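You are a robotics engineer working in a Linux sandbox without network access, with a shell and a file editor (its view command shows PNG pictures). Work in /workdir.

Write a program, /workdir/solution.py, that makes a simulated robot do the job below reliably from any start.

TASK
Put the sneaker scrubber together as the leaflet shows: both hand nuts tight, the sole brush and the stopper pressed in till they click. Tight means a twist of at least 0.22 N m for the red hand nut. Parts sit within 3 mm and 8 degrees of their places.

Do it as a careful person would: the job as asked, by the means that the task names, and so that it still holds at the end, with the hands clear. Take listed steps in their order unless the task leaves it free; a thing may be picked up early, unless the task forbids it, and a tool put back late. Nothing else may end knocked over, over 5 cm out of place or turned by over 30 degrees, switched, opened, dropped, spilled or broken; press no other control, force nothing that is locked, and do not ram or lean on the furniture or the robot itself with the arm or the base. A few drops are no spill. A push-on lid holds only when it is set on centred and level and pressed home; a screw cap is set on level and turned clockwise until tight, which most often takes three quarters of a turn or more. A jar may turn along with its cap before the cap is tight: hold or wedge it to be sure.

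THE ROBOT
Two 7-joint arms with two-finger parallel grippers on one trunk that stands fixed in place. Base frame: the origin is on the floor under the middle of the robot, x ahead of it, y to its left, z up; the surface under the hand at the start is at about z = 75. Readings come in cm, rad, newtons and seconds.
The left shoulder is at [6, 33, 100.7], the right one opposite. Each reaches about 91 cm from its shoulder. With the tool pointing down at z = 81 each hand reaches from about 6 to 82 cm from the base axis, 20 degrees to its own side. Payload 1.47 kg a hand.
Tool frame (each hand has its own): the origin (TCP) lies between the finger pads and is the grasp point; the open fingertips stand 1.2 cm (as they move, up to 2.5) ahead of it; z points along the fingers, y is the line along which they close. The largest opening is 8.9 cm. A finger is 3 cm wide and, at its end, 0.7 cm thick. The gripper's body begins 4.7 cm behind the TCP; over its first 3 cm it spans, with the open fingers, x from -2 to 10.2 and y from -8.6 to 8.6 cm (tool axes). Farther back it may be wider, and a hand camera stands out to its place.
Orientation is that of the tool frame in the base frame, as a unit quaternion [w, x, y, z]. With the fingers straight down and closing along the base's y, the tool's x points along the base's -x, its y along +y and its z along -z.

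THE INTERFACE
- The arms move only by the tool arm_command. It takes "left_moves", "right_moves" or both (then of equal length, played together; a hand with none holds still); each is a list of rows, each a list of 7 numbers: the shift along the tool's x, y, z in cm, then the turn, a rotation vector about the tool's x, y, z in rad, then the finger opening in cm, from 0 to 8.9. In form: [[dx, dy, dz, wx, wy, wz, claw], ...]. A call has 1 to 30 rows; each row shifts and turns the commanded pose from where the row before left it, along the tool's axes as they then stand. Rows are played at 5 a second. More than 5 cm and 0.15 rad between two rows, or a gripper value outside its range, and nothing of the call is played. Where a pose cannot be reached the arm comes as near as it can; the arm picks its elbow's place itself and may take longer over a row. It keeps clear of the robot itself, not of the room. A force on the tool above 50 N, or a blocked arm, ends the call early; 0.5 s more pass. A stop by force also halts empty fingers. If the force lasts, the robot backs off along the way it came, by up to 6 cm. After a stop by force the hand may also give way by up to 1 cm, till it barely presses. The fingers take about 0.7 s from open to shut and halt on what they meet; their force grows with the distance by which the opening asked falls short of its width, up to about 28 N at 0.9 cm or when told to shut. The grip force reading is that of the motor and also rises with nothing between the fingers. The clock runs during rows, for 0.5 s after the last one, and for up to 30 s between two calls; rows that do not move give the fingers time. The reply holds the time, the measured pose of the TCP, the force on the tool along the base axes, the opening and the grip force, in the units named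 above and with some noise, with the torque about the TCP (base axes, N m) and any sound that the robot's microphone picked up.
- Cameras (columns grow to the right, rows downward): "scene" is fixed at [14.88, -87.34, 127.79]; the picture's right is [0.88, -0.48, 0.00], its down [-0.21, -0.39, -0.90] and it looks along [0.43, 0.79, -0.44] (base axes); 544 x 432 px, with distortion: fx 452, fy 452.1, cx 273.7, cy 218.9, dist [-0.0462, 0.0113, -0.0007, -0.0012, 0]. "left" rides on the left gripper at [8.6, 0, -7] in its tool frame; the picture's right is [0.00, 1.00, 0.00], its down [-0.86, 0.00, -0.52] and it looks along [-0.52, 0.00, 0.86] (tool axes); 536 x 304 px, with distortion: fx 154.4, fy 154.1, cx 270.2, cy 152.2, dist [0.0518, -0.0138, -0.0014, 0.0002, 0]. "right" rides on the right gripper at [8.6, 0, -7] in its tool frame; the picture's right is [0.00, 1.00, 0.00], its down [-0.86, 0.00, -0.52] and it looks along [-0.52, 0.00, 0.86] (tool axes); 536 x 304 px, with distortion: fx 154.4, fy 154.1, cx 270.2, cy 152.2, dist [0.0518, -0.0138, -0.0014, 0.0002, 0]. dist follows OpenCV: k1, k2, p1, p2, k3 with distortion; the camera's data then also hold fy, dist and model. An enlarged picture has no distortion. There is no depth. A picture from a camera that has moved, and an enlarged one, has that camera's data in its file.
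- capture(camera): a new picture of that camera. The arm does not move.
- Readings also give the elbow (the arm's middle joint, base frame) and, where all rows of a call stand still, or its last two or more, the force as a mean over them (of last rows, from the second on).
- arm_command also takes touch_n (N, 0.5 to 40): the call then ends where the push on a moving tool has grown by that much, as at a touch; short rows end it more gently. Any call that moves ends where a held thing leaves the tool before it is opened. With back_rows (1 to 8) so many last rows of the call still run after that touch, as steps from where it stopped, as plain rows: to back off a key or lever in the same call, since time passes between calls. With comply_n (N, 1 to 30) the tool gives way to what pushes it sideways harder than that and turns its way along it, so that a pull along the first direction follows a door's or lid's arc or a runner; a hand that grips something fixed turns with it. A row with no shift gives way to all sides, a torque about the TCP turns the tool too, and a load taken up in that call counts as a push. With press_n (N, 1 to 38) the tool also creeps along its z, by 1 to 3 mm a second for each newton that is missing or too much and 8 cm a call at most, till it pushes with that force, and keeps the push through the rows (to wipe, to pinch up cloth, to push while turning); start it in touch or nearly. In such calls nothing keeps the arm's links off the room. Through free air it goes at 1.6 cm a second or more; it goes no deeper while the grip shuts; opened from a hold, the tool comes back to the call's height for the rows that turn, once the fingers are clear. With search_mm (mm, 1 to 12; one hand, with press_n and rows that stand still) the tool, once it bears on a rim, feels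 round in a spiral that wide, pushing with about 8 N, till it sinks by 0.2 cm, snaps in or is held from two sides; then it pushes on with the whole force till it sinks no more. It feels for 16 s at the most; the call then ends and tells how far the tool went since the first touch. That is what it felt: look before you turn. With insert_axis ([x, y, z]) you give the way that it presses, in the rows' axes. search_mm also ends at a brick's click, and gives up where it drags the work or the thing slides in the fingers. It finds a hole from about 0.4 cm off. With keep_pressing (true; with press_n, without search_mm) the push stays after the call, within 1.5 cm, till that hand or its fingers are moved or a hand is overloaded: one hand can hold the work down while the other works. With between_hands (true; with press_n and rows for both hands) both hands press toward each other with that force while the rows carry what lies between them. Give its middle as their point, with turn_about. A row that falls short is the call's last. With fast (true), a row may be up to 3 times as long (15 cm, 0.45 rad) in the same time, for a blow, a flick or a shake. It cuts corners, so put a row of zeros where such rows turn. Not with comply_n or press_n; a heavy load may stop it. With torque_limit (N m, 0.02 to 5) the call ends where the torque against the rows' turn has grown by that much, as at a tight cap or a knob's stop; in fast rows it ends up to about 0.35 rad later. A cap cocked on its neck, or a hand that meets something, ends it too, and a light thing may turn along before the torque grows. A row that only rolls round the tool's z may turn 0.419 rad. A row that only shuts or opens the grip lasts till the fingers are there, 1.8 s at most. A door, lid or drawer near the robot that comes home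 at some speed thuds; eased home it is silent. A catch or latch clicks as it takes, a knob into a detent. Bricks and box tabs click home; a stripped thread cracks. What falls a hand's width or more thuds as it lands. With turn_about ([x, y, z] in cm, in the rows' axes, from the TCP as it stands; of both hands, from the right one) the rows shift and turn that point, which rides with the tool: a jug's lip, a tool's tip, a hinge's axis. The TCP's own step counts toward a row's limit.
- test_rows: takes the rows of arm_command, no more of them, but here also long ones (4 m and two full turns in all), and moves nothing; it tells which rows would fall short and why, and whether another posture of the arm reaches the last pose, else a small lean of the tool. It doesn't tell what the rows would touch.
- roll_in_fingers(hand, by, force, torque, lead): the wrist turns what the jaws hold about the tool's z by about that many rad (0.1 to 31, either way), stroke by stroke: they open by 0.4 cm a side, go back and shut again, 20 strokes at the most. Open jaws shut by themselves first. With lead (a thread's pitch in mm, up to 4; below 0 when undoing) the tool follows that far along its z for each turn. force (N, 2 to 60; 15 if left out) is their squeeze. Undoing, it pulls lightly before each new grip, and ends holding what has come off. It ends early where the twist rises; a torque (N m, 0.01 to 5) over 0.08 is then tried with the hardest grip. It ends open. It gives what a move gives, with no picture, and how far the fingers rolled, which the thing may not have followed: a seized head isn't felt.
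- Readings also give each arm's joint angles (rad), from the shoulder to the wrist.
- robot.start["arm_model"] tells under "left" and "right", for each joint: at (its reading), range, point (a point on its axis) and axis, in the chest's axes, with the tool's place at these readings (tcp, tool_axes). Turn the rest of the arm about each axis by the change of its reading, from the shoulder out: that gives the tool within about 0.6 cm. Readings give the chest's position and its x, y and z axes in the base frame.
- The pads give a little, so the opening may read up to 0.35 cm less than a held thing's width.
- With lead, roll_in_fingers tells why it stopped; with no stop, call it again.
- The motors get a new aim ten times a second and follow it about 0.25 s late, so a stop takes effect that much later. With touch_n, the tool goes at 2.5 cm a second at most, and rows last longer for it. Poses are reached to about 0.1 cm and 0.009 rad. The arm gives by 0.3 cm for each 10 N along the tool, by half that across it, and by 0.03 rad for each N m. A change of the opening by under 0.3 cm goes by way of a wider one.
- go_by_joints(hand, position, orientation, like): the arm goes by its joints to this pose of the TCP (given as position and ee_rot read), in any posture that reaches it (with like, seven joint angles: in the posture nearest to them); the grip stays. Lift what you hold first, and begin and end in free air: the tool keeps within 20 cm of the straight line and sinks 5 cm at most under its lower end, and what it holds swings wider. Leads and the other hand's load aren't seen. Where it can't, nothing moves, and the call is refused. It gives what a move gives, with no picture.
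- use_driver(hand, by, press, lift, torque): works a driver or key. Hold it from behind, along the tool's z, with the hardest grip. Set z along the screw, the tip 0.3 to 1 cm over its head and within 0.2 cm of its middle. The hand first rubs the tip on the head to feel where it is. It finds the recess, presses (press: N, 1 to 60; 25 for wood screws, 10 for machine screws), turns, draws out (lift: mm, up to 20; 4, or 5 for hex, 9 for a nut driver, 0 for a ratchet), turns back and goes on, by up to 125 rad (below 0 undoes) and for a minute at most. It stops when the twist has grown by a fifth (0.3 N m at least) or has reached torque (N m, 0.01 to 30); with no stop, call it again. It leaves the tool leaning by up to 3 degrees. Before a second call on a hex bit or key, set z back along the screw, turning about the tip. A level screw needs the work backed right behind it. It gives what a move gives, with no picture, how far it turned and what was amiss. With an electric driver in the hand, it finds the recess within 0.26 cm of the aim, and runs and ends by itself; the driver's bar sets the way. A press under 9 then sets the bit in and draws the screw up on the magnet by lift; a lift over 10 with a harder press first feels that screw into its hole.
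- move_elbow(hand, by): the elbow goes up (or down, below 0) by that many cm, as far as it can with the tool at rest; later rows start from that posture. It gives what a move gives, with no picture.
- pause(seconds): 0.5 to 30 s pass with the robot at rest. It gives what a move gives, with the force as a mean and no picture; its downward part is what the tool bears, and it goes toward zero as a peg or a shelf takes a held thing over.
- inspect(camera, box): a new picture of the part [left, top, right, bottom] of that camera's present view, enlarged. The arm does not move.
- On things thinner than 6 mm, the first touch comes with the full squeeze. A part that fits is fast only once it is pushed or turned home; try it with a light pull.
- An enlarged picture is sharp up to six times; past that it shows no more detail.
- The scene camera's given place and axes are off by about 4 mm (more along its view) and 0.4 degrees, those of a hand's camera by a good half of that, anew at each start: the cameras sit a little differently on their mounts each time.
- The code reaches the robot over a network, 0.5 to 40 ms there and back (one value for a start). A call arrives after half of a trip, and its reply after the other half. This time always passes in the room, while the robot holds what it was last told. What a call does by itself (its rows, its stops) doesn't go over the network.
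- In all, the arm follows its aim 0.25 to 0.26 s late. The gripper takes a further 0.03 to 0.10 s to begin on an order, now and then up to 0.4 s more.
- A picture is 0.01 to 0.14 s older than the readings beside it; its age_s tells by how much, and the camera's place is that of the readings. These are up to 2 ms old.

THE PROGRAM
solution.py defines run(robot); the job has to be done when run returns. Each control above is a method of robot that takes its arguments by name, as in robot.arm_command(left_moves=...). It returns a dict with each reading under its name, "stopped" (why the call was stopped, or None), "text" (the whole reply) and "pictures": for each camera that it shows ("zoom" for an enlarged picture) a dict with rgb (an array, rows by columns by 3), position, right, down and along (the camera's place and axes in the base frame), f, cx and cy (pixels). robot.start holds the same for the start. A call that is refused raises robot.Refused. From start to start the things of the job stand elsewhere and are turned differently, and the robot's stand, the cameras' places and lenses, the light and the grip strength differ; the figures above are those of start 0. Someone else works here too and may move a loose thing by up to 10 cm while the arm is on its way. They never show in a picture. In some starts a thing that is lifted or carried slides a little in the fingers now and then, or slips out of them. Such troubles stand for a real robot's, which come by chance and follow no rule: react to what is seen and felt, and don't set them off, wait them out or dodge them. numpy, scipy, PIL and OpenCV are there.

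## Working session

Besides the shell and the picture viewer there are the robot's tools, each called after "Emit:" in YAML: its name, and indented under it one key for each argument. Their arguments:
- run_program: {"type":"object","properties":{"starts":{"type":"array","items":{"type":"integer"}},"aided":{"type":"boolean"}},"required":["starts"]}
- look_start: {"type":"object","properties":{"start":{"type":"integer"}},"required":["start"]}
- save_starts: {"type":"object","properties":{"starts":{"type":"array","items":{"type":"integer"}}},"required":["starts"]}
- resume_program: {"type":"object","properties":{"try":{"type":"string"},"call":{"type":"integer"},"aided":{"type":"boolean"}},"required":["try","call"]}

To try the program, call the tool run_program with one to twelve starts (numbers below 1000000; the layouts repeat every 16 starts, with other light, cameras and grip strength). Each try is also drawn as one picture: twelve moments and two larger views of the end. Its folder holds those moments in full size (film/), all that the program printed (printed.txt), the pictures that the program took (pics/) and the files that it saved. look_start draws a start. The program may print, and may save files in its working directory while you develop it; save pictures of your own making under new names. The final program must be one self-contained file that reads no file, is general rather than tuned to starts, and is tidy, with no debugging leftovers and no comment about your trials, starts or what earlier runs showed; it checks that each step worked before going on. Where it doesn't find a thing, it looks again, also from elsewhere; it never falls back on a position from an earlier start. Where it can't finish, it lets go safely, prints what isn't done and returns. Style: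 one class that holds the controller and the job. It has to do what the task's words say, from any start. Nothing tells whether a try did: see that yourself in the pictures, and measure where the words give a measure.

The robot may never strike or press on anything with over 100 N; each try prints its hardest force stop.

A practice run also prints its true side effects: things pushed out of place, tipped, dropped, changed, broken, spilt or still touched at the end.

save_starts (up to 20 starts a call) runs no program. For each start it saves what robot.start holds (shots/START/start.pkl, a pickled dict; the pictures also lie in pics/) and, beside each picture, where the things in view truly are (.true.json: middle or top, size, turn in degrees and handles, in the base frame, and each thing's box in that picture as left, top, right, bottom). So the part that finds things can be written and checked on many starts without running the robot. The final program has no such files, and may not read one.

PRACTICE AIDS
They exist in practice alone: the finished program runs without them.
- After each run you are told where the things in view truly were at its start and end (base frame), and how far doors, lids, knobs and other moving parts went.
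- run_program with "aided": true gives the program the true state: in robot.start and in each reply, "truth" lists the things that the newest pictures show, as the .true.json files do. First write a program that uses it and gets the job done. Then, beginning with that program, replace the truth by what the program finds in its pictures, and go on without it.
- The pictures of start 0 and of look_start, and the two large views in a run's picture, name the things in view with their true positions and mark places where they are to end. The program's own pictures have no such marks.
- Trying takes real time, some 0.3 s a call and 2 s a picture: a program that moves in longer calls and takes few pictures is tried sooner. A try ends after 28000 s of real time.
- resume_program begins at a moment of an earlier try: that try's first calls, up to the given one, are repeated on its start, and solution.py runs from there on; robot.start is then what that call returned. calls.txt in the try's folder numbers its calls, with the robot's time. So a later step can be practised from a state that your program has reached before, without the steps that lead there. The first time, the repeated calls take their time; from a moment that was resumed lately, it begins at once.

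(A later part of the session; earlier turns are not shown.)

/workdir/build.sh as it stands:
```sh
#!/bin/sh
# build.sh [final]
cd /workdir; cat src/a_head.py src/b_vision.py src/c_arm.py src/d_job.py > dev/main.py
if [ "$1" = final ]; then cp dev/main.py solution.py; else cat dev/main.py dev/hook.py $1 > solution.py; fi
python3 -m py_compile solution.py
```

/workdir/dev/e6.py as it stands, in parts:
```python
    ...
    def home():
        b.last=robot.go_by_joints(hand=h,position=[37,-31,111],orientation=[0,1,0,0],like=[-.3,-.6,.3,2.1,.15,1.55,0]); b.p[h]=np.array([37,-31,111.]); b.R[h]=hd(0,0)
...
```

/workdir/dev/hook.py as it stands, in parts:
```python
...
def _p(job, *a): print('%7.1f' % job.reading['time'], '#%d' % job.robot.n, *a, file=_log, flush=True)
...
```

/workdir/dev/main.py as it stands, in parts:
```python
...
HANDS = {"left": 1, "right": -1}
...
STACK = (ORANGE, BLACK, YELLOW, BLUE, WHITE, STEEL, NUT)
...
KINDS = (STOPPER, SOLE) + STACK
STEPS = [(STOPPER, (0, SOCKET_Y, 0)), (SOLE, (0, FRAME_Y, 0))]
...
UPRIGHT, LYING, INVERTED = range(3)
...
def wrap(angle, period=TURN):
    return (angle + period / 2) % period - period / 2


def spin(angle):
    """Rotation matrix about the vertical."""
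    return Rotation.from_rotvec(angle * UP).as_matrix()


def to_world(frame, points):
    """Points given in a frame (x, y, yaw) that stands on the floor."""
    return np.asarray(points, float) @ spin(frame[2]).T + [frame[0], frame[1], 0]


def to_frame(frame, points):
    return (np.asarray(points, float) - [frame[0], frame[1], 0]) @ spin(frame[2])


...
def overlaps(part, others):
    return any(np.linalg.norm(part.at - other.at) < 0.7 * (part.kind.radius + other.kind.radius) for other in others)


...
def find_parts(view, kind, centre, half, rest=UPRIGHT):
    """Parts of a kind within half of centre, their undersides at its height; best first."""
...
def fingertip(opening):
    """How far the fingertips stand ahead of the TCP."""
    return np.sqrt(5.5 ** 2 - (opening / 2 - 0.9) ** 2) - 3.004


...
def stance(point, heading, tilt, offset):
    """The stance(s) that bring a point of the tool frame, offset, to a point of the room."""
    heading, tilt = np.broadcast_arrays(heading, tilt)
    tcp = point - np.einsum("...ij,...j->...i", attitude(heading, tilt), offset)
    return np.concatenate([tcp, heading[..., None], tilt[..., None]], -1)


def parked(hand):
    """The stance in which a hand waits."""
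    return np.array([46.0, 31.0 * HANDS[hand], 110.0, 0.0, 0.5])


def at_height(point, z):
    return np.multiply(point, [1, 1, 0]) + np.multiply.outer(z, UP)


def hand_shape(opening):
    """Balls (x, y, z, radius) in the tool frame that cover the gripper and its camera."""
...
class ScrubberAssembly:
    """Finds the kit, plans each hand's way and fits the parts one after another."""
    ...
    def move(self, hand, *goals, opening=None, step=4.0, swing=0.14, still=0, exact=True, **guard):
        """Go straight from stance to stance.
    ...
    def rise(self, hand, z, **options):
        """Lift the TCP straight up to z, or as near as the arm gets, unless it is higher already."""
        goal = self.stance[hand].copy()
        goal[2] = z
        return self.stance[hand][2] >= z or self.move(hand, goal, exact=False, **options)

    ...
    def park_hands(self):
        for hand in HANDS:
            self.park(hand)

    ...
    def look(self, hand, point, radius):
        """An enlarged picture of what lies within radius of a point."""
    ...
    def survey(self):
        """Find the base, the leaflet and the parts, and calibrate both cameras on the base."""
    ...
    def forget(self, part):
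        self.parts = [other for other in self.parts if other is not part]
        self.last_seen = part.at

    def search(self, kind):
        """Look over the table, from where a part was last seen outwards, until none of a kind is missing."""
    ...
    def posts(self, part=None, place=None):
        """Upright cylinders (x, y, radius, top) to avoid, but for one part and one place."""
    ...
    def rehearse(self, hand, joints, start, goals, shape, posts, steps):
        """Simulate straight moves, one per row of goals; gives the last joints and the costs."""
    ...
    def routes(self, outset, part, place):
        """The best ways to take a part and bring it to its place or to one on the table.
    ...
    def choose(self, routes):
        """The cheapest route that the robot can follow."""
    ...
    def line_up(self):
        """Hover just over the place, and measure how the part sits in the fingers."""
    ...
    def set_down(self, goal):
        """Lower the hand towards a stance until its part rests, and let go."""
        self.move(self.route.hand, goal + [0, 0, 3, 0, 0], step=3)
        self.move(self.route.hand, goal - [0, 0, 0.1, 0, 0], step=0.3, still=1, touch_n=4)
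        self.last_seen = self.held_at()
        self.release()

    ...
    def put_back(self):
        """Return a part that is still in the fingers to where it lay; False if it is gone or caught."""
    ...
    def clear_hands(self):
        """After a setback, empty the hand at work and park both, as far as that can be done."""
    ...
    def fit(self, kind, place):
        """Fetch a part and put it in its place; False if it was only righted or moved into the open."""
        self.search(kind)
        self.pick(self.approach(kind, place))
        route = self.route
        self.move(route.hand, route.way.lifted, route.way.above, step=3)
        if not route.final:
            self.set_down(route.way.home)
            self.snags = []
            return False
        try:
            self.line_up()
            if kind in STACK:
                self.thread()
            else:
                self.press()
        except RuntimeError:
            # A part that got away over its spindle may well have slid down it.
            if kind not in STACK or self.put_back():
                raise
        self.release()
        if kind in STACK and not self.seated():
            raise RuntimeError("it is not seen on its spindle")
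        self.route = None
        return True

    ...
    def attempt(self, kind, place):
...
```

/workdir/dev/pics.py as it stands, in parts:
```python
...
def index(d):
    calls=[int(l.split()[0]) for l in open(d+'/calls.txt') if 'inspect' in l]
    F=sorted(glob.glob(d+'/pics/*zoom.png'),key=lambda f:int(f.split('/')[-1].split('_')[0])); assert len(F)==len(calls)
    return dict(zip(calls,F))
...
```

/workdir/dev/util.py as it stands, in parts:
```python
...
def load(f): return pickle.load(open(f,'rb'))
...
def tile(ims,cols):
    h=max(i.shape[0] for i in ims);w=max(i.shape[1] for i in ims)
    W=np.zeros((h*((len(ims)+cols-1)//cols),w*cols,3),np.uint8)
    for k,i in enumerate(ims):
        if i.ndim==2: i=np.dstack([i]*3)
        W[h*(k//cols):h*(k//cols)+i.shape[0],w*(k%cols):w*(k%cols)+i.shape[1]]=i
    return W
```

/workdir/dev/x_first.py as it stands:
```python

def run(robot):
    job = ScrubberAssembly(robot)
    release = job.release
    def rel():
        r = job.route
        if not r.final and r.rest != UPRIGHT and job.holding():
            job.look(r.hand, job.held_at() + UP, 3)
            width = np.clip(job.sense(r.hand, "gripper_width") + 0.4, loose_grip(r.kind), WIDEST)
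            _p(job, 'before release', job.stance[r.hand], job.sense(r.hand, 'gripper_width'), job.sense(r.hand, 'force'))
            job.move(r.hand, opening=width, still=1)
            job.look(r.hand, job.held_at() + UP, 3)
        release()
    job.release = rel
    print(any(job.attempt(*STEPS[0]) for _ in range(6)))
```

Emit:
resume_program:
  try: "031_start700004"
  call: 250
  aided: true

```text
start 700004: the program ran to its end; ended at 533 s after 79 calls; force stops 0; side effects: none; picture: runs/035_start700004/film.png
truly, at the start (base frame, cm): scrubber base middle [55.0, 1.1, 85.0], turned -98.0 degrees; orange splash ring middle [31.8, -13.3, 75.5], turned 0.0 degrees; orange splash ring middle [60.3, 22.4, 75.5], turned -173.0 degrees; black brush middle [52.7, 33.7, 76.6], turned -28.0 degrees; black brush middle [46.0, -34.5, 76.6], turned -113.0 degrees; yellow brush middle [62.5, -23.6, 76.6], turned 96.0 degrees; yellow brush middle [79.3, 25.8, 76.6], turned -76.0 degrees; blue spacer middle [67.9, -0.4, 75.9], turned 148.0 degrees; blue spacer middle [60.4, -44.1, 75.9], turned 25.0 degrees; white brush middle [32.9, 27.8, 76.6], turned 16.0 degrees; white brush middle [50.1, -23.3, 76.6], turned -107.0 degrees; steel clamp ring middle [39.6, -20.6, 75.4], turned -2.0 degrees; steel clamp ring middle [36.2, 16.9, 75.4], turned 97.0 degrees; red hand nut middle [42.7, 11.9, 76.2], turned -157.0 degrees; red hand nut middle [70.3, -34.6, 76.2], turned 62.0 degrees; green sole brush middle [38.8, 3.4, 76.5], turned -41.0 degrees
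truly, at the end (base frame, cm): scrubber base middle [55.0, 1.1, 85.0], turned -98.0 degrees; orange splash ring middle [53.6, -8.0, 80.9], turned 22.0 degrees; orange splash ring middle [56.3, 10.2, 80.9], turned -158.0 degrees; black brush middle [56.3, 10.2, 83.0], turned -38.0 degrees; black brush middle [53.7, -8.0, 83.0], turned -99.0 degrees; yellow brush middle [53.7, -7.9, 86.2], turned 142.0 degrees; yellow brush middle [56.3, 10.3, 86.2], turned -159.0 degrees; blue spacer middle [56.3, 10.3, 88.7], turned 82.0 degrees; blue spacer middle [53.6, -8.0, 88.7], turned 82.0 degrees; white brush middle [32.9, 27.8, 76.6], turned 16.0 degrees; white brush middle [50.1, -23.3, 76.6], turned -107.0 degrees; steel clamp ring middle [39.6, -20.6, 75.4], turned -2.0 degrees; steel clamp ring middle [36.2, 16.9, 75.4], turned 97.0 degrees; red hand nut middle [42.7, 11.9, 76.2], turned -157.0 degrees; red hand nut middle [70.3, -34.6, 76.2], turned 62.0 degrees; green sole brush middle [56.4, 0.9, 81.5], turned -98.0 degrees
blue spacer: stopped in row 14 (left hand): the held thing left the tool; the commanded pose is now the measured one
True
```

```bash
cd /workdir && cut -c1-200 runs/035_start700004/log.txt | head -60;  sed -n '250,275p' runs/031_start700004/calls.txt | tr '\n' ';'
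```

```text
          fit_base [-0.01 -0.38 -0.23] 90.75
  459.6 #39 base [54.99  1.12  4.57] leaflet [73.   -6.    0.05] {'left': array([ 0.07,  0.29, -0.44,  0.01, -0.  ,  0.  ]), 'right': array([-0.26, -0.03,  0.08, -0.01,  0.  ,  0.  ])}
  459.6 #39 [('hand nut', 42.9, 12.0, 0.93), ('hand nut', 70.4, -34.6, 0.9), ('blue spacer', 67.9, -0.4, 0.74), ('white brush', 50.1, -23.4, 0.73), ('steel ring', 39.7, -20.7, 0.7), ('steel ring', 36.
  469.2 #42 route blue spacer left dq 0.01 cost 8.1 tilt/pick/put [22.  5. 59.] 
  473.2 #44   spot blue spacer [67.94 -0.43 75.  ] [-0.01 -0.05  0.  ] yaw 28.2 score 0.65 
  473.2 #45 route blue spacer left cost 6.7 tilt/pick/put [22. 10. 64.] 
  477.1 #48   spot blue spacer [67.93 -0.47 75.  ] [-0.09 -0.06  0.  ] yaw 29.0 score 0.54 
  481.8 #51    > arm_command ['heard: thud', 'stopped in row 14 (left hand): the held thing left the tool']
  484.9 #51 !!! SETBACK in install stopped in row 14 (left hand): the held thing left the tool; the commanded pose is now the measured one [0.0, 8.88]
          fit_base [-0.03 -0.03 -0.05] 92.0
  493.3 #58 [('blue spacer', 64.9, -0.7, 0.68), ('hand nut', 42.9, 12.0, 0.93), ('hand nut', 70.4, -34.6, 0.9), ('white brush', 50.1, -23.4, 0.73), ('steel ring', 39.7, -20.7, 0.7), ('steel ring', 36.
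  495.9 #60 route blue spacer left dq 0.01 cost 10.2 tilt/pick/put [ 15. -10.  48.] 
  499.7 #62   spot blue spacer [64.87 -0.73 75.  ] [-0.11  0.03  0.  ] yaw 25.1 score 0.66 
  499.7 #63 route blue spacer left cost 10.2 tilt/pick/put [ 15. -10.  47.] 
  509.5 #66   spot blue spacer [64.76 -0.71 75.  ] [-0.11 -0.05  0.  ] yaw 24.7 score 0.50 
  520.8 #72   spot blue spacer [56.31 10.26 95.98] [ 0.08 -0.06  0.  ] yaw 22.0 score 0.40 
  522.2 #73   line_up [-0.05  0.01 95.62] F [ 0.1 -0.3  0.7] w 2.75 q [-0.04  0.25  0.63  1.75 -0.44  1.17  1.55]
  528.8 #75   thread [ 0.04 -0.11 87.81] F [-1.3 -1.7  4. ] w 2.75 q [-0.05  0.35  0.63  1.87 -0.55  1.    1.66]
  533.0 #79   spot blue spacer [56.31 10.23 87.8 ] [ 0.02 -0.05  0.  ] yaw 21.0 score 0.51 
  533.0 #79 DONE blue spacer
250 402.8 s arm_command;251 402.9 s inspect;252 406.2 s arm_command;253 407.8 s arm_command;254 410.9 s arm_command;255 412.0 s arm_command;256 412.8 s arm_command;257 413.5 s arm_command;258 416.3 s go_by_joints;259 416.4 s inspect;260 419.3 s arm_command;261 419.3 s inspect;262 420.2 s inspect;263 422.7 s go_by_joints;264 425.5 s inspect;265 428.1 s arm_command;266 428.1 s inspect;267 429.0 s inspect;268 431.1 s go_by_joints;269 434.1 s inspect;270 436.6 s arm_command;271 436.6 s inspect;272 437.5 s inspect;273 439.8 s go_by_joints;274 442.5 s inspect;275 445.0 s arm_command;
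```

Emit:
resume_program:
  try: "031_start700004"
  call: 259
  aided: true

```text
start 700004: the program ran to its end; ended at 1092 s after 422 calls; force stops 0; side effects: none; picture: runs/036_start700004/film.png
truly, at the start (base frame, cm): scrubber base middle [55.0, 1.1, 85.0], turned -98.0 degrees; orange splash ring middle [31.8, -13.3, 75.5], turned 0.0 degrees; orange splash ring middle [60.3, 22.4, 75.5], turned -173.0 degrees; black brush middle [52.7, 33.7, 76.6], turned -28.0 degrees; black brush middle [46.0, -34.5, 76.6], turned -113.0 degrees; yellow brush middle [62.5, -23.6, 76.6], turned 96.0 degrees; yellow brush middle [79.3, 25.8, 76.6], turned -76.0 degrees; blue spacer middle [67.9, -0.4, 75.9], turned 148.0 degrees; blue spacer middle [60.4, -44.1, 75.9], turned 25.0 degrees; white brush middle [32.9, 27.8, 76.6], turned 16.0 degrees; white brush middle [50.1, -23.3, 76.6], turned -107.0 degrees; steel clamp ring middle [39.6, -20.6, 75.4], turned -2.0 degrees; steel clamp ring middle [36.2, 16.9, 75.4], turned 97.0 degrees; red hand nut middle [42.7, 11.9, 76.2], turned -157.0 degrees; red hand nut middle [70.3, -34.6, 76.2], turned 62.0 degrees; green sole brush middle [38.8, 3.4, 76.5], turned -41.0 degrees
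truly, at the end (base frame, cm): scrubber base middle [55.0, 1.1, 85.0], turned -98.0 degrees; orange splash ring middle [53.6, -8.0, 80.9], turned 22.0 degrees; orange splash ring middle [56.3, 10.2, 80.9], turned -158.0 degrees; black brush middle [56.3, 10.2, 83.0], turned -38.0 degrees; black brush middle [53.7, -8.0, 83.0], turned -99.0 degrees; yellow brush middle [53.7, -7.9, 86.2], turned 142.0 degrees; yellow brush middle [56.3, 10.3, 86.2], turned -159.0 degrees; blue spacer middle [56.3, 10.2, 88.7], turned 22.0 degrees; blue spacer middle [53.6, -8.0, 88.7], turned 82.0 degrees; white brush middle [32.9, 27.8, 76.6], turned 16.0 degrees; white brush middle [50.1, -23.3, 76.6], turned -107.0 degrees; steel clamp ring middle [39.6, -20.6, 75.4], turned -2.0 degrees; steel clamp ring middle [36.2, 16.9, 75.4], turned 97.0 degrees; red hand nut middle [42.7, 11.9, 76.2], turned -157.0 degrees; red hand nut middle [70.3, -34.6, 76.2], turned 62.0 degrees; green sole brush middle [56.4, 0.9, 81.5], turned -98.0 degrees
blue spacer: none is in sight
blue spacer: none is in sight
blue spacer: none is in sight
blue spacer: none is in sight
blue spacer: none is in sight
blue spacer: none is in sight
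False
```

```bash
cd /workdir; cut -c1-160 runs/036_start700004/log.txt | grep -v "\[('" | head -20; python3 -m dev.pics 031_start700004 3 0.6 251 259 261 262 266 267
```

```text
          fit_base [-0.02 -0.37 -0.34] 87.625
  469.2 #37 base [54.98  1.13  4.57] leaflet [73.   -6.5   0.05] {'left': array([ 0.12,  0.22, -0.43,  0.01, -0.  ,  0.  ]), 'right': array([-0.24,  0.03,  0.13
  579.7 #102 !!! SETBACK in install none is in sight [8.86, 8.89]
          fit_base [ 0.06 -0.09 -0.07] 94.0
  679.9 #166 !!! SETBACK in install none is in sight [8.86, 8.89]
          fit_base [ 0.02 -0.11  0.04] 95.0
  786.2 #230 !!! SETBACK in install none is in sight [8.86, 8.89]
          fit_base [ 0.01 -0.03 -0.03] 89.0
  887.9 #294 !!! SETBACK in install none is in sight [8.86, 8.89]
          fit_base [ 0.04 -0.1   0.01] 90.0
  989.7 #358 !!! SETBACK in install none is in sight [8.86, 8.89]
          fit_base [ 0.05 -0.01 -0.03] 93.0
 1092.0 #422 !!! SETBACK in install none is in sight [8.86, 8.89]
```

View /workdir/m1.png

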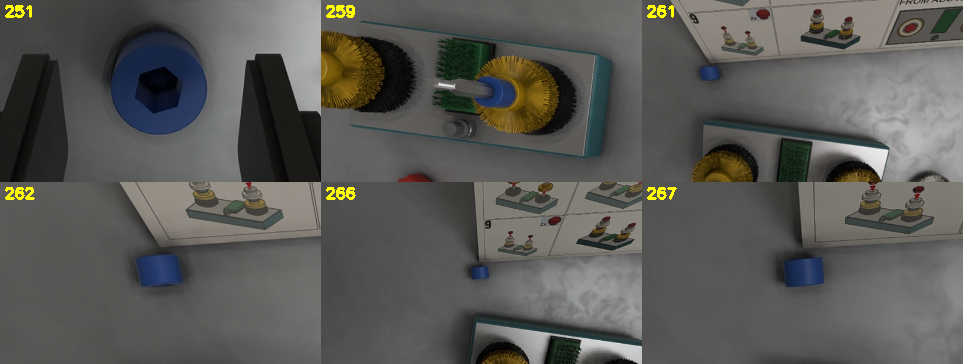

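```bash
cd /workdir && ls runs/036_start700004 | grep "^v" | head -20 | tr '\n' ' '; python3 -m dev.show 036_start700004 3 0.6 $(ls runs/036_start700004 | grep "^v" | sed -n '2p;12p;16p' | sed 's/v0*//;s/.pkl//')
```

```text
v0002.pkl v0004.pkl v0006.pkl v0009.pkl v0011.pkl v0013.pkl v0015.pkl v0017.pkl v0019.pkl v0021.pkl v0023.pkl v0025.pkl v0027.pkl v0031.pkl v0033.pkl v0035.pkl v0037.pkl v0041.pkl v0044.pkl v0047.pkl 
```

View /workdir/m1.png

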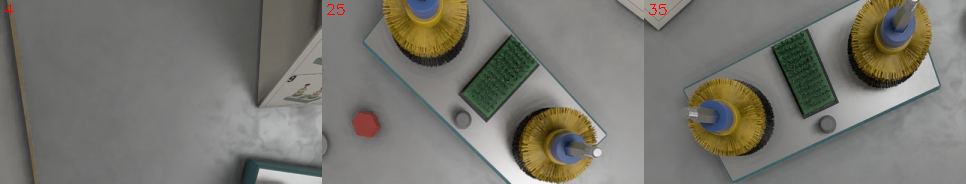

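```bash
cd /workdir && cat dev/stop_data.py | head -30; cat > dev/z14.py <<'EOF'
from dev.tp import *
from collections import defaultdict
N={k.name:k for k in KINDS};R=defaultdict(list)
for f in sorted(glob.glob('runs/0[12]*/s0*.pkl')):
    name,point,a=pickle.load(open(f,'rb'))
    if a!=(0.6,) or name not in N or N[name] not in STACK[:-1]: continue
    try: v=pickle.load(open(f.replace('/s0','/v0'),'rb'))
    except Exception: continue
    v['rgb']=np.float32(v['rgb']/v['white']);k=STACK[STACK.index(N[name])+1]
    r=find_parts(v,k,at_height(point,k.seat),0.6);R[k.name].append(r[0].score if r else 0)
    if r: print(f,k.name,r[0].score)
for k,v in R.items(): print(k,len(v),max(v))
EOF
time python3 -m dev.z14 | tail -30
```

```text
from dev.tp import *
from dev.util import tile
from dev.pics import index,meta,aim
import re
def loadv(d,n):
    v=pickle.load(open(f'{d}/v{n:04d}.pkl','rb'));v['rgb']=np.float32(v['rgb']/v['white']);return v
def picview(f,white):
    j=meta(f);return dict(rgb=np.float32(cv2.imread(f)[...,::-1]/white),eye=np.array(j['position']),axes=np.array([j['right'],j['down'],j['along']]).T,f=j['f'],cx=j['cx'],cy=j['cy'])
def dataset():
    D=[]
    for d in 'runs/020_start0 runs/020_start4 runs/021_start0 runs/021_start10 runs/021_start7 runs/022_start7 runs/033_start63'.split():
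        for f in sorted(glob.glob(d+'/s0*.pkl')):
            k,p,a=pickle.load(open(f,'rb'));n=int(f[-8:-4])
            if k=='stopper' and abs(p[2]-75)<.01 or k=='stopper' and abs(p[2]-80)<.01: D.append((d[6:8]+'_'+d.split('start')[1]+':%d'%n,loadv(d,n),np.array(p,float)))
    m=index('runs/031_start63');W=[np.median(cv2.imread(m[c])[...,::-1],(0,1))+1 for c in (6,13)]
    for c,f in m.items():
        if c>57 and meta(f)['f']>900: D.append(('31:%d'%c,picview(f,W[c>289]),aim(f,77.3)-2.3*UP))
    return D
if __name__=='__main__':
    D=dataset();print(len(D));ims=[]
    for i,(n,v,p) in enumerate(D):
        im=np.nan_to_num(flatten(v,v['rgb'],make_grid(p,2.5,18),p[2]+1.05));im=np.uint8(np.clip(im/np.median(im)*150,0,255))[...,::-1].copy()
        cv2.putText(im,str(i),(1,9),0,.35,(0,255,255));ims.append(im)
    cv2.imwrite('m1.png',tile(ims,17))
black brush 36 0
yellow brush 34 0
blue spacer 33 0
white brush 32 0
steel ring 31 0
hand nut 30 0
real	0m12.005s
user	0m8.564s
sys	0m1.077s
```

```bash
cd /workdir && python3 - <<'EOF'
from dev.ed import *
sub(J,('''        self.move(route.hand, route.way.lifted, route.way.above, step=3)
        if not route.final:
            self.set_down(route.way.home)
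            self.snags = []
            return False
        try:
            self.line_up()
''','''        try:
            self.move(route.hand, route.way.lifted, route.way.above, step=3)
            if not route.final:
                self.set_down(route.way.home)
                self.snags = []
                return False
            self.line_up()
'''),
("            if kind not in STACK or self.put_back():","            if kind not in STACK or not route.final or self.put_back():"))
EOF
cat > dev/x_wall.py <<'EOF'

def run(robot):
    job = ScrubberAssembly(robot); R = job.robot
    rng = np.random.default_rng(int(1000 * abs(robot.start["left_position"][0])))
    for hand in HANDS: job.rise(hand, 111.0)
    job.park_hands(); job.survey()
    def truth(kind):
        return [(t['centre'], t['tilt']) for t in R.truth if kind.name.split()[0] in t['name'] and kind.name.split()[-1] in t['name']]
    def corner(kind, what):
        job.search(kind); job.park_hands()
        part = job.loose(kind)[-1]
        if what == 'leaflet':
            C = [(to_world(job.leaflet, [0, y, 75]), job.leaflet[2]) for y in rng.uniform(-20, 20, 10)]
        else:
            C = [(to_world(job.base, [x, s * 6.5, 75]), wrap(job.base[2] - s * np.pi / 2)) for x in rng.uniform(-13, 13, 4) for s in (1, -1)]
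            C += [(to_world(job.base, [s * 14.5, y, 75]), wrap(job.base[2] + np.pi * (s > 0))) for y in rng.uniform(-5, 5, 2) for s in (1, -1)]
            C = [C[i] for i in rng.permutation(len(C))]
        off = np.array([1.5, 0, fingertip(0.5)])
        for foot, h in C:
            u = spin(h)[:, 0]; spot = foot - 5.5 * u; hand = 'left' if foot[1] > 0 else 'right'
            P = job.posts(part)
            if min((np.linalg.norm(P[:, :2] - (foot - d * u)[:2], axis=1) - P[:, 2]).min() for d in (2, 5.5)) < 3: continue
            W = [stance(at_height(foot - d * u, z), h, .5, off) for d, z in ((9, 101), (9, 76.7), (2 * kind.radius - 1.2, 76.7))]
            q, c, s = job.EASY, 0, parked(hand)
            for w in W:
                q, m = job.rehearse(hand, q, s, w[None], hand_shape(1.0), P, 8); c += m[0]; s = w
            if c > 100: continue
            k2 = kind._replace(width=2 * kind.radius, floor=.15, fold=0, tilts=(30,))
            Rs = [r for o in job.OUTSETS[:2] for r in job.routes(o, part._replace(kind=k2, rest=INVERTED), (*to_frame(job.base, spot)[:2], 0)) if r.tilt != r.way.home[4] and r.cost < 200]
            if Rs: break
        else:
            print('no corner', kind.name, what); return False
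        job.route = r = job.choose(Rs); job.forget(part)
        job.pick(part._replace(rest=INVERTED)); job.move(r.hand, r.way.lifted, r.way.above, step=3); job.set_down(r.way.home); job.park_hands()
        job.move(hand, W[0], opening=0.8); job.move(hand, W[1] + [0, 0, 4, 0, 0]); job.move(hand, W[1], W[2], step=.3, touch_n=3)
        job.move(hand, job.stance[hand] - [*(2 * u[:2]), -1, 0, 0], step=.5, still=3); job.look(hand, foot, 5); job.rise(hand, 101); job.park_hands()
        job.last_seen = foot; job.route = None
        _p(job, 'CORNERED', kind.name, what, foot, truth(kind)); print('cornered', kind.name, what, truth(kind))
        return True
    class Done(Exception): pass
    pick = job.pick
    def stop(part):
        r = job.route
        print('  pick', part.kind.name, 'rest', part.rest, part.at[:2], 'tilt %.0f cost %.0f' % (np.degrees(r.tilt), r.cost), 'final' if r.final else 'detour')
        if r.final: job.parts.append(part); raise Done
        pick(part)
    for i, what in ((8, 'leaflet'), (14, 'base'), (14, 'leaflet'), (8, 'base')):
        job.pick = pick
        try:
            if not corner(STEPS[i][0], what): continue
        except RuntimeError as e: print('cornering', e); job.clear_hands()
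        job.pick = stop; kind = STEPS[i][0]
        keep = [p for p in job.loose(kind) if p.score > .55][:1]
        loose = job.loose
        job.parts = [p for p in job.parts if p.kind is not kind] + keep
        approach = ScrubberAssembly.approach
        def only(k, place):
            job.loose = lambda k: [p for p in loose(k) if not overlaps(p, keep)]
            try: return approach(job, k, place)
            finally: job.loose = loose
        job.approach = only
        try:
            for n in range(7):
                job.attempt(*STEPS[i]); _p(job, 'TRUTH', truth(kind))
                if job.route is None and n: break
            print('FAILED'); job.clear_hands()
        except Done: job.route = None; job.park_hands()
EOF
./build.sh dev/x_wall.py
```

```text
(no output)
```

Emit:
run_program:
  starts: [4,10]
  aided: true

```text
start 4: the program ran to its end; ended at 559 s after 252 calls; force stops 0; side effects: none; picture: runs/037_start4/film.png
truly, at the start (base frame, cm): scrubber base middle [55.0, 1.1, 85.0], turned -98.0 degrees; orange splash ring middle [31.8, -13.3, 75.5], turned 0.0 degrees; orange splash ring middle [60.3, 22.4, 75.5], turned -173.0 degrees; black brush middle [52.7, 33.7, 76.6], turned -28.0 degrees; black brush middle [46.0, -34.5, 76.6], turned -113.0 degrees; yellow brush middle [62.5, -23.6, 76.6], turned 96.0 degrees; yellow brush middle [79.3, 25.8, 76.6], turned -76.0 degrees; blue spacer middle [67.9, -0.4, 75.9], turned 148.0 degrees; blue spacer middle [60.4, -44.1, 75.9], turned 25.0 degrees; white brush middle [32.8, 27.9, 76.6], turned 16.0 degrees; white brush middle [50.1, -23.3, 76.6], turned -107.0 degrees; steel clamp ring middle [39.6, -20.6, 75.4], turned -2.0 degrees; steel clamp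 ring middle [36.2, 16.9, 75.4], turned 97.0 degrees; red hand nut middle [42.7, 12.0, 76.2], turned -157.0 degrees; red hand nut middle [70.3, -34.5, 76.2], turned 62.0 degrees; green sole brush middle [38.8, 3.4, 76.5], turned -41.0 degrees
truly, at the end (base frame, cm): 
cornered blue spacer leaflet [([67.9, -0.4, 75.9], 0), ([72.8, -17.2, 76.4], 90)]
  pick blue spacer rest 1 [ 72.83 -17.15] tilt 55 cost 40 detour
  pick blue spacer rest 0 [ 33.31 -23.41] tilt 45 cost -2 final
cornered hand nut base [([42.7, 12.0, 76.2], 0), ([46.0, -3.9, 76.6], 90)]
  pick hand nut rest 1 [45.99 -3.99] tilt -35 cost 73 detour
  pick hand nut rest 1 [35.22 -4.95] tilt 55 cost 21 detour
hand nut: the arm has no room to carry it from here
  pick hand nut rest 1 [35.28 -4.92] tilt -35 cost 22 detour
  pick hand nut rest 0 [46.62 25.2 ] tilt 45 cost -1 final
no corner hand nut leaflet
cornered blue spacer base [([67.9, -0.4, 75.9], 0), ([42.1, -3.8, 76.4], 90)]
  pick blue spacer rest 1 [42.16 -3.76] tilt -12 cost 70 detour
  pick blue spacer rest 1 [ 58.22 -34.58] tilt -25 cost 20 detour
  pick blue spacer rest 0 [ 33.37 -23.42] tilt 45 cost -2 final

start 10: the program ran to its end; ended at 528 s after 247 calls; force stops 0; side effects: none; picture: runs/037_start10/film.png
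truly, at the start (base frame, cm): scrubber base middle [67.7, -5.7, 85.0], turned 92.0 degrees; orange splash ring middle [50.4, -20.3, 75.5], turned 175.0 degrees; orange splash ring middle [80.6, 21.0, 75.5], turned 156.0 degrees; black brush middle [57.2, 16.2, 76.6], turned -70.0 degrees; black brush middle [54.7, -41.0, 76.6], turned 162.0 degrees; yellow brush middle [41.8, -42.2, 76.6], turned 25.0 degrees; yellow brush middle [53.5, 31.0, 76.6], turned -151.0 degrees; blue spacer middle [40.5, 0.8, 75.9], turned -97.0 degrees; blue spacer middle [70.8, -44.4, 75.9], turned -46.0 degrees; white brush middle [42.4, 20.1, 76.6], turned -84.0 degrees; white brush middle [60.1, -29.1, 76.6], turned -104.0 degrees; steel clamp ring middle [48.0, -13.3, 75.4], turned -55.0 degrees; steel clamp ring middle [63.3, 27.2, 75.4], turned 108.0 degrees; red hand nut middle [36.7, 6.8, 76.2], turned 0.0 degrees; red hand nut middle [50.9, -28.9, 76.2], turned 28.0 degrees; green sole brush middle [52.6, 0.4, 76.5], turned 104.0 degrees
truly, at the end (base frame, cm): scrubber base middle [67.7, -5.7, 85.0], turned 92.0 degrees; orange splash ring middle [50.4, -20.3, 75.5], turned 175.0 degrees; orange splash ring middle [80.6, 21.0, 75.5], turned 156.0 degrees; black brush middle [57.2, 16.2, 76.6], turned -70.0 degrees; black brush middle [54.7, -41.0, 76.6], turned 162.0 degrees; yellow brush middle [41.8, -42.2, 76.6], turned 25.0 degrees; yellow brush middle [53.5, 31.0, 76.6], turned -151.0 degrees; blue spacer middle [47.5, 10.2, 75.9], turned -95.0 degrees; blue spacer middle [39.3, -17.6, 75.9], turned -114.0 degrees; white brush middle [42.4, 20.1, 76.6], turned -84.0 degrees; white brush middle [60.1, -29.1, 76.6], turned -104.0 degrees; steel clamp ring middle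 [48.0, -13.3, 75.4], turned -55.0 degrees; steel clamp ring middle [63.3, 27.2, 75.4], turned 108.0 degrees; red hand nut middle [40.7, -24.2, 76.2], turned 80.0 degrees; red hand nut middle [50.9, -28.9, 76.2], turned 28.0 degrees; green sole brush middle [52.6, 0.4, 76.5], turned 104.0 degrees
cornered blue spacer leaflet [([40.5, 0.8, 75.9], 0), ([81.1, -27.5, 76.4], 90)]
  pick blue spacer rest 1 [ 81.15 -27.55] tilt 55 cost 23 detour
  pick blue spacer rest 0 [ 39.29 -17.63] tilt 45 cost -0 final
cornered hand nut base [([72.3, 10.2, 76.6], 90), ([50.9, -28.9, 76.2], 0)]
  pick hand nut rest 1 [72.26 10.33] tilt 55 cost 35 detour
  pick hand nut rest 0 [47.7  10.26] tilt 45 cost -0 final
cornered hand nut leaflet [([80.0, -30.4, 76.6], 90), ([50.9, -28.9, 76.2], 0)]
  pick hand nut rest 1 [ 80.   -30.42] tilt 55 cost 17 detour
  pick hand nut rest 0 [ 40.68 -24.23] tilt 45 cost -1 final
cornered blue spacer base [([72.0, 10.9, 76.4], 90), ([39.3, -17.6, 75.9], 0)]
  pick blue spacer rest 1 [71.99 10.9 ] tilt 55 cost 24 detour
  pick blue spacer rest 0 [47.42 10.22] tilt 45 cost -0 final
```

```bash
cd /workdir && for r in 4 10; do grep -E "CORNERED|stopped|stop at|NONE|SETBACK" runs/037_start$r/log.txt | cut -c1-170; done; python3 - <<'EOF'
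import re,glob,pickle,cv2,numpy as np
from dev.util import tile
ims=[]
for r in (4,10):
    d=f'runs/037_start{r}';V=sorted(int(f[-8:-4]) for f in glob.glob(d+'/v*.pkl'))
    for l in open(d+'/log.txt'):
        if 'CORNERED' in l:
            n=int(re.search(r'#(\d+)',l)[1]);m=[v for v in V if v>n][2]
            im=pickle.load(open(f'{d}/v{m:04d}.pkl','rb'))['rgb'][...,::-1].copy();ims.append(cv2.resize(im,None,fx=.5,fy=.5,interpolation=cv2.INTER_AREA)[:150,:266])
cv2.imwrite('m1.png',tile(ims,4))
EOF
```

```text
   92.7 #51    > arm_command ['stopped in row 12 (right hand): TOUCH']
  122.0 #64 CORNERED blue spacer leaflet [ 73.54 -16.29  75.  ] [([67.9, -0.4, 75.9], 0), ([72.8, -17.2, 76.4], 90)]
  162.3 #80    > arm_command ['stopped in row 12 (right hand): TOUCH']
  203.0 #102    > arm_command ['stopped in row 12 (right hand): TOUCH']
  224.8 #110    > arm_command ['stopped in row 5 (right hand): TOUCH']
  233.3 #115 CORNERED hand nut base [47.55 -4.61 75.  ] [([42.7, 12.0, 76.2], 0), ([46.0, -3.9, 76.6], 90)]
  279.1 #131    > arm_command ['stopped in row 11 (right hand): TOUCH']
  323.8 #147 !!! SETBACK in install the arm has no room to carry it from here [4.69, 8.88]
  420.6 #190    > arm_command ['stopped in row 12 (right hand): TOUCH']
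  434.3 #197    > arm_command ['stopped in row 6 (right hand): TOUCH']
  442.2 #202 CORNERED blue spacer base [47.54 -4.63 75.  ] [([67.9, -0.4, 75.9], 0), ([42.1, -3.8, 76.4], 90)]
  121.2 #63 CORNERED blue spacer leaflet [ 81.93 -26.45  75.  ] [([40.5, 0.8, 75.9], 0), ([81.1, -27.5, 76.4], 90)]
  161.1 #79    > arm_command ['stopped in row 12 (right hand): TOUCH']
  221.2 #109    > arm_command ['stopped in row 7 (left hand): TOUCH']
  232.1 #114 CORNERED hand nut base [71.69  8.96 75.  ] [([72.3, 10.2, 76.6], 90), ([50.9, -28.9, 76.2], 0)]
  273.9 #131    > arm_command ['stopped in row 12 (left hand): TOUCH']
  356.1 #166 CORNERED hand nut leaflet [ 81.99 -26.94  75.  ] [([80.0, -30.4, 76.6], 90), ([50.9, -28.9, 76.2], 0)]
  394.4 #182    > arm_command ['stopped in row 12 (right hand): TOUCH']
  464.6 #217 CORNERED blue spacer base [71.05  8.94 75.  ] [([72.0, 10.9, 76.4], 90), ([39.3, -17.6, 75.9], 0)]
  506.1 #233    > arm_command ['stopped in row 12 (left hand): TOUCH']
```

View /workdir/m1.png

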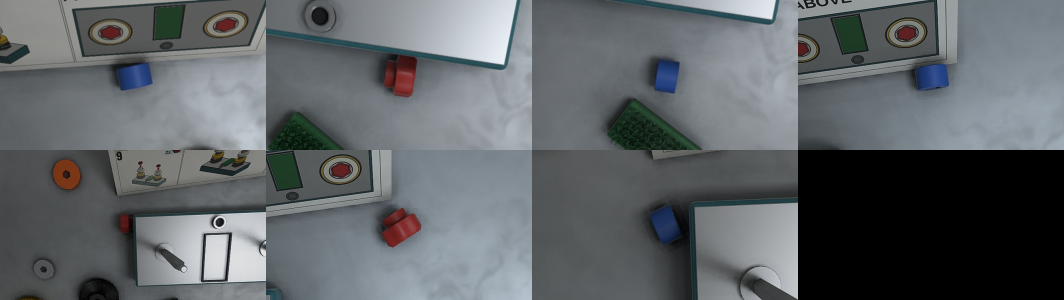

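```bash
cd /workdir && ./build.sh dev/x_first.py
```

```text
(no output)
```

Emit:
resume_program:
  try: "031_start63"
  call: 54
  aided: true

```text
start 63: the program ran to its end; ended at 388 s after 128 calls; force stops 0; side effects: none; picture: runs/038_start63/film.png
truly, at the start (base frame, cm): scrubber base middle [51.0, -6.0, 85.0], turned -90.0 degrees; orange splash ring middle [36.8, -18.3, 75.5], turned 72.0 degrees; orange splash ring middle [58.3, 18.8, 75.5], turned 123.0 degrees; black brush middle [46.8, 16.1, 76.6], turned -76.0 degrees; black brush middle [48.5, -40.3, 76.6], turned 93.0 degrees; yellow brush middle [33.1, -33.6, 76.6], turned -23.0 degrees; yellow brush middle [37.6, 29.9, 76.6], turned 30.0 degrees; blue spacer middle [37.7, 8.1, 75.9], turned -43.0 degrees; blue spacer middle [68.1, -25.1, 75.9], turned 35.0 degrees; white brush middle [35.0, 16.5, 76.6], turned -73.0 degrees; white brush middle [44.6, -28.0, 76.6], turned -106.0 degrees; steel clamp ring middle [39.6, -4.4, 75.4], turned 9.0 degrees; steel clamp ring middle [49.1, 33.8, 75.4], turned 14.0 degrees; red hand nut middle [29.0, 24.4, 76.2], turned -86.0 degrees; red hand nut middle [61.7, -0.4, 76.2], turned -15.0 degrees; green sole brush middle [31.5, -1.1, 76.5], turned -46.0 degrees
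truly, at the end (base frame, cm): scrubber base middle [51.0, -6.0, 85.0], turned -90.0 degrees; orange splash ring middle [36.8, -18.3, 75.5], turned 72.0 degrees; orange splash ring middle [58.3, 18.8, 75.5], turned 123.0 degrees; black brush middle [46.8, 16.1, 76.6], turned -76.0 degrees; black brush middle [48.5, -40.3, 76.6], turned 93.0 degrees; yellow brush middle [33.1, -33.6, 76.6], turned -23.0 degrees; yellow brush middle [37.6, 29.9, 76.6], turned 30.0 degrees; blue spacer middle [37.7, 8.1, 75.9], turned -43.0 degrees; blue spacer middle [68.1, -25.1, 75.9], turned 35.0 degrees; white brush middle [35.0, 16.5, 76.6], turned -73.0 degrees; white brush middle [44.6, -28.0, 76.6], turned -106.0 degrees; steel clamp ring middle [39.6, -4.4, 75.4], turned 9.0 degrees; steel clamp ring middle [49.1, 33.8, 75.4], turned 14.0 degrees; red hand nut middle [29.0, 24.4, 76.2], turned -86.0 degrees; red hand nut middle [61.7, -0.4, 76.2], turned -15.0 degrees; green sole brush middle [31.5, -1.1, 76.5], turned -46.0 degrees
True
```

```bash
cd /workdir && cut -c1-150 runs/038_start63/log.txt | sed "s/\[('.*//" | head -60
```

```text
          fit_base [ 0.   -0.51  0.01] 124.75
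  147.9 #37 base [51.   -6.01  4.71] leaflet [66.    0.    0.03] {'left': array([-0.29, -0.13,  0.14, -0.  ,  0.  ,  0.  ]), 'right': array([ 0.28,  0
  147.9 #37 
  162.7 #41 
  173.3 #44 
  184.5 #47 
  195.1 #50 
  203.7 #53 
  213.4 #56 
  221.9 #59 
  231.7 #62 
  231.7 #63   spot stopper [30.05  6.3  75.  ] [-0.13 -0.05  0.  ] yaw 305.0 score 0.66 LYING
  231.7 #64   spot stopper [44.9  11.86 75.  ] NONE
  242.4 #66 route stopper right dq 0.01 cost 63.6 tilt/pick/put [ 10. 105.  75.] ('DETOUR', array([34.24, -9.72,  0.  ]))
  255.1 #68   spot stopper [29.92  6.25 75.  ] [-0.01  0.06  0.  ] yaw 305.0 score 0.58 LYING
  255.1 #69 route stopper right cost 62.9 tilt/pick/put [ 10. 105.  75.] ('DETOUR', array([34.24, -9.72,  0.  ]))
  279.6 #76    > arm_command ['stopped in row 12 (right hand): TOUCH']
  282.6 #77 before release [34.29 -9.6  77.86  1.31  0.17] 2.05 [0.3 0.4 0. ]
          fit_base [ 0.01 -0.03  0.02] 150.0
  292.1 #86 
  292.1 #87   spot stopper [34.37 -9.75 75.  ] [-0.07  0.01  0.  ] yaw 262.5 score 0.68 LYING
  300.8 #89 route stopper right dq 0.01 cost 30.4 tilt/pick/put [ 65.  85. -65.] ('DETOUR', array([34.24, -9.72,  0.  ]))
  312.3 #91   spot stopper [34.3  -9.74 75.  ] [-0.05 -0.03  0.  ] yaw 255.4 score 0.56 LYING
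  312.3 #92 route stopper right cost 32.8 tilt/pick/put [ 65.  80. -70.] ('DETOUR', array([34.24, -9.72,  0.  ]))
  340.3 #100    > arm_command ['stopped in row 12 (right hand): TOUCH']
  343.4 #101 before release [ 34.9  -11.47  78.08  -1.22  -0.61] 1.44 [1.  0.8 0.3]
          fit_base [ 0.04  0.07 -0.08] 135.0
  353.1 #110 
  356.2 #112 route stopper right dq 0.02 cost 0.6 tilt/pick/put [ 45. -70. -40.] 
  360.8 #114   spot stopper [34.14 -9.59 75.  ] [0.   0.07 0.  ] yaw -8.6 score 0.55 
  360.8 #115 route stopper right cost -0.5 tilt/pick/put [ 45. -70. -40.] 
  368.8 #118   spot stopper [34.14 -9.53 75.  ] [-0.01 -0.01  0.  ] yaw -19.5 score 0.54 
  379.5 #124   spot stopper [46.37 -6.07 81.95] [-0.01 -0.06  0.  ] yaw -21.0 score 0.40 
  380.6 #125   line_up [ 0.04 -0.07 81.66] F [-0.4  0.9 -0.8] w 1.45 q [-0.99 -0.93  1.79  2.24  0.19  0.67  1.46]
  380.6 #126    > arm_command ['heard: snap', 'stopped in row 18 (right hand): TOUCH']
  384.7 #126      stop at [-0.09  0.08 80.08] F [-0.2 -0.4  0.4]
  384.7 #126   press [-0.09  0.08 80.08] F [-0.2 -0.4  0.4] w 1.45 q [-1.01 -0.95  1.83  2.25  0.21  0.65  1.47]
  387.6 #128 DONE stopper
```

```bash
cd /workdir && ./build.sh final && awk 'length>120{print FILENAME": "FNR}' solution.py; python3 -m pyflakes solution.py 2>&1 | head; grep -n "print(" solution.py; wc -l solution.py; rm -rf src_039; cp -r src src_039; cp solution.py solution_039.py; export OMP_NUM_THREADS=1 OPENBLAS_NUM_THREADS=1; python3 -m dev.tp runs/018_start31 runs/018_start26 runs/016_start27 runs/017_start19
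```

```text
python3.13: No module named pyflakes
1265:                print(f"Clearing the hands: {setback}")
1313:            print(f"{kind.name}: {setback}")
1331:    print("Not done: " + ", ".join(kind.name for kind, _ in job.todo) if job.todo else "The scrubber is assembled.")
1331 solution.py
_start31 16 48.0 hand r 26 [18 30  0]; scr r [   0   60 -120]; scr r [   0   75 -105] 8
_start26 16 48.0 scr r [ 35  90 -30]; scr r [ 15  75 -45] 8
_start27 16 53.0 blue r 20 [18  5 -7]; hand r 3 [22 15 15]; scr r [ 15  75 -45]; scr l [ 15  30 -90] 8
_start19 16 49.0 scr r [   0   60 -120]; scr r [ 35  90 -30] 7
```

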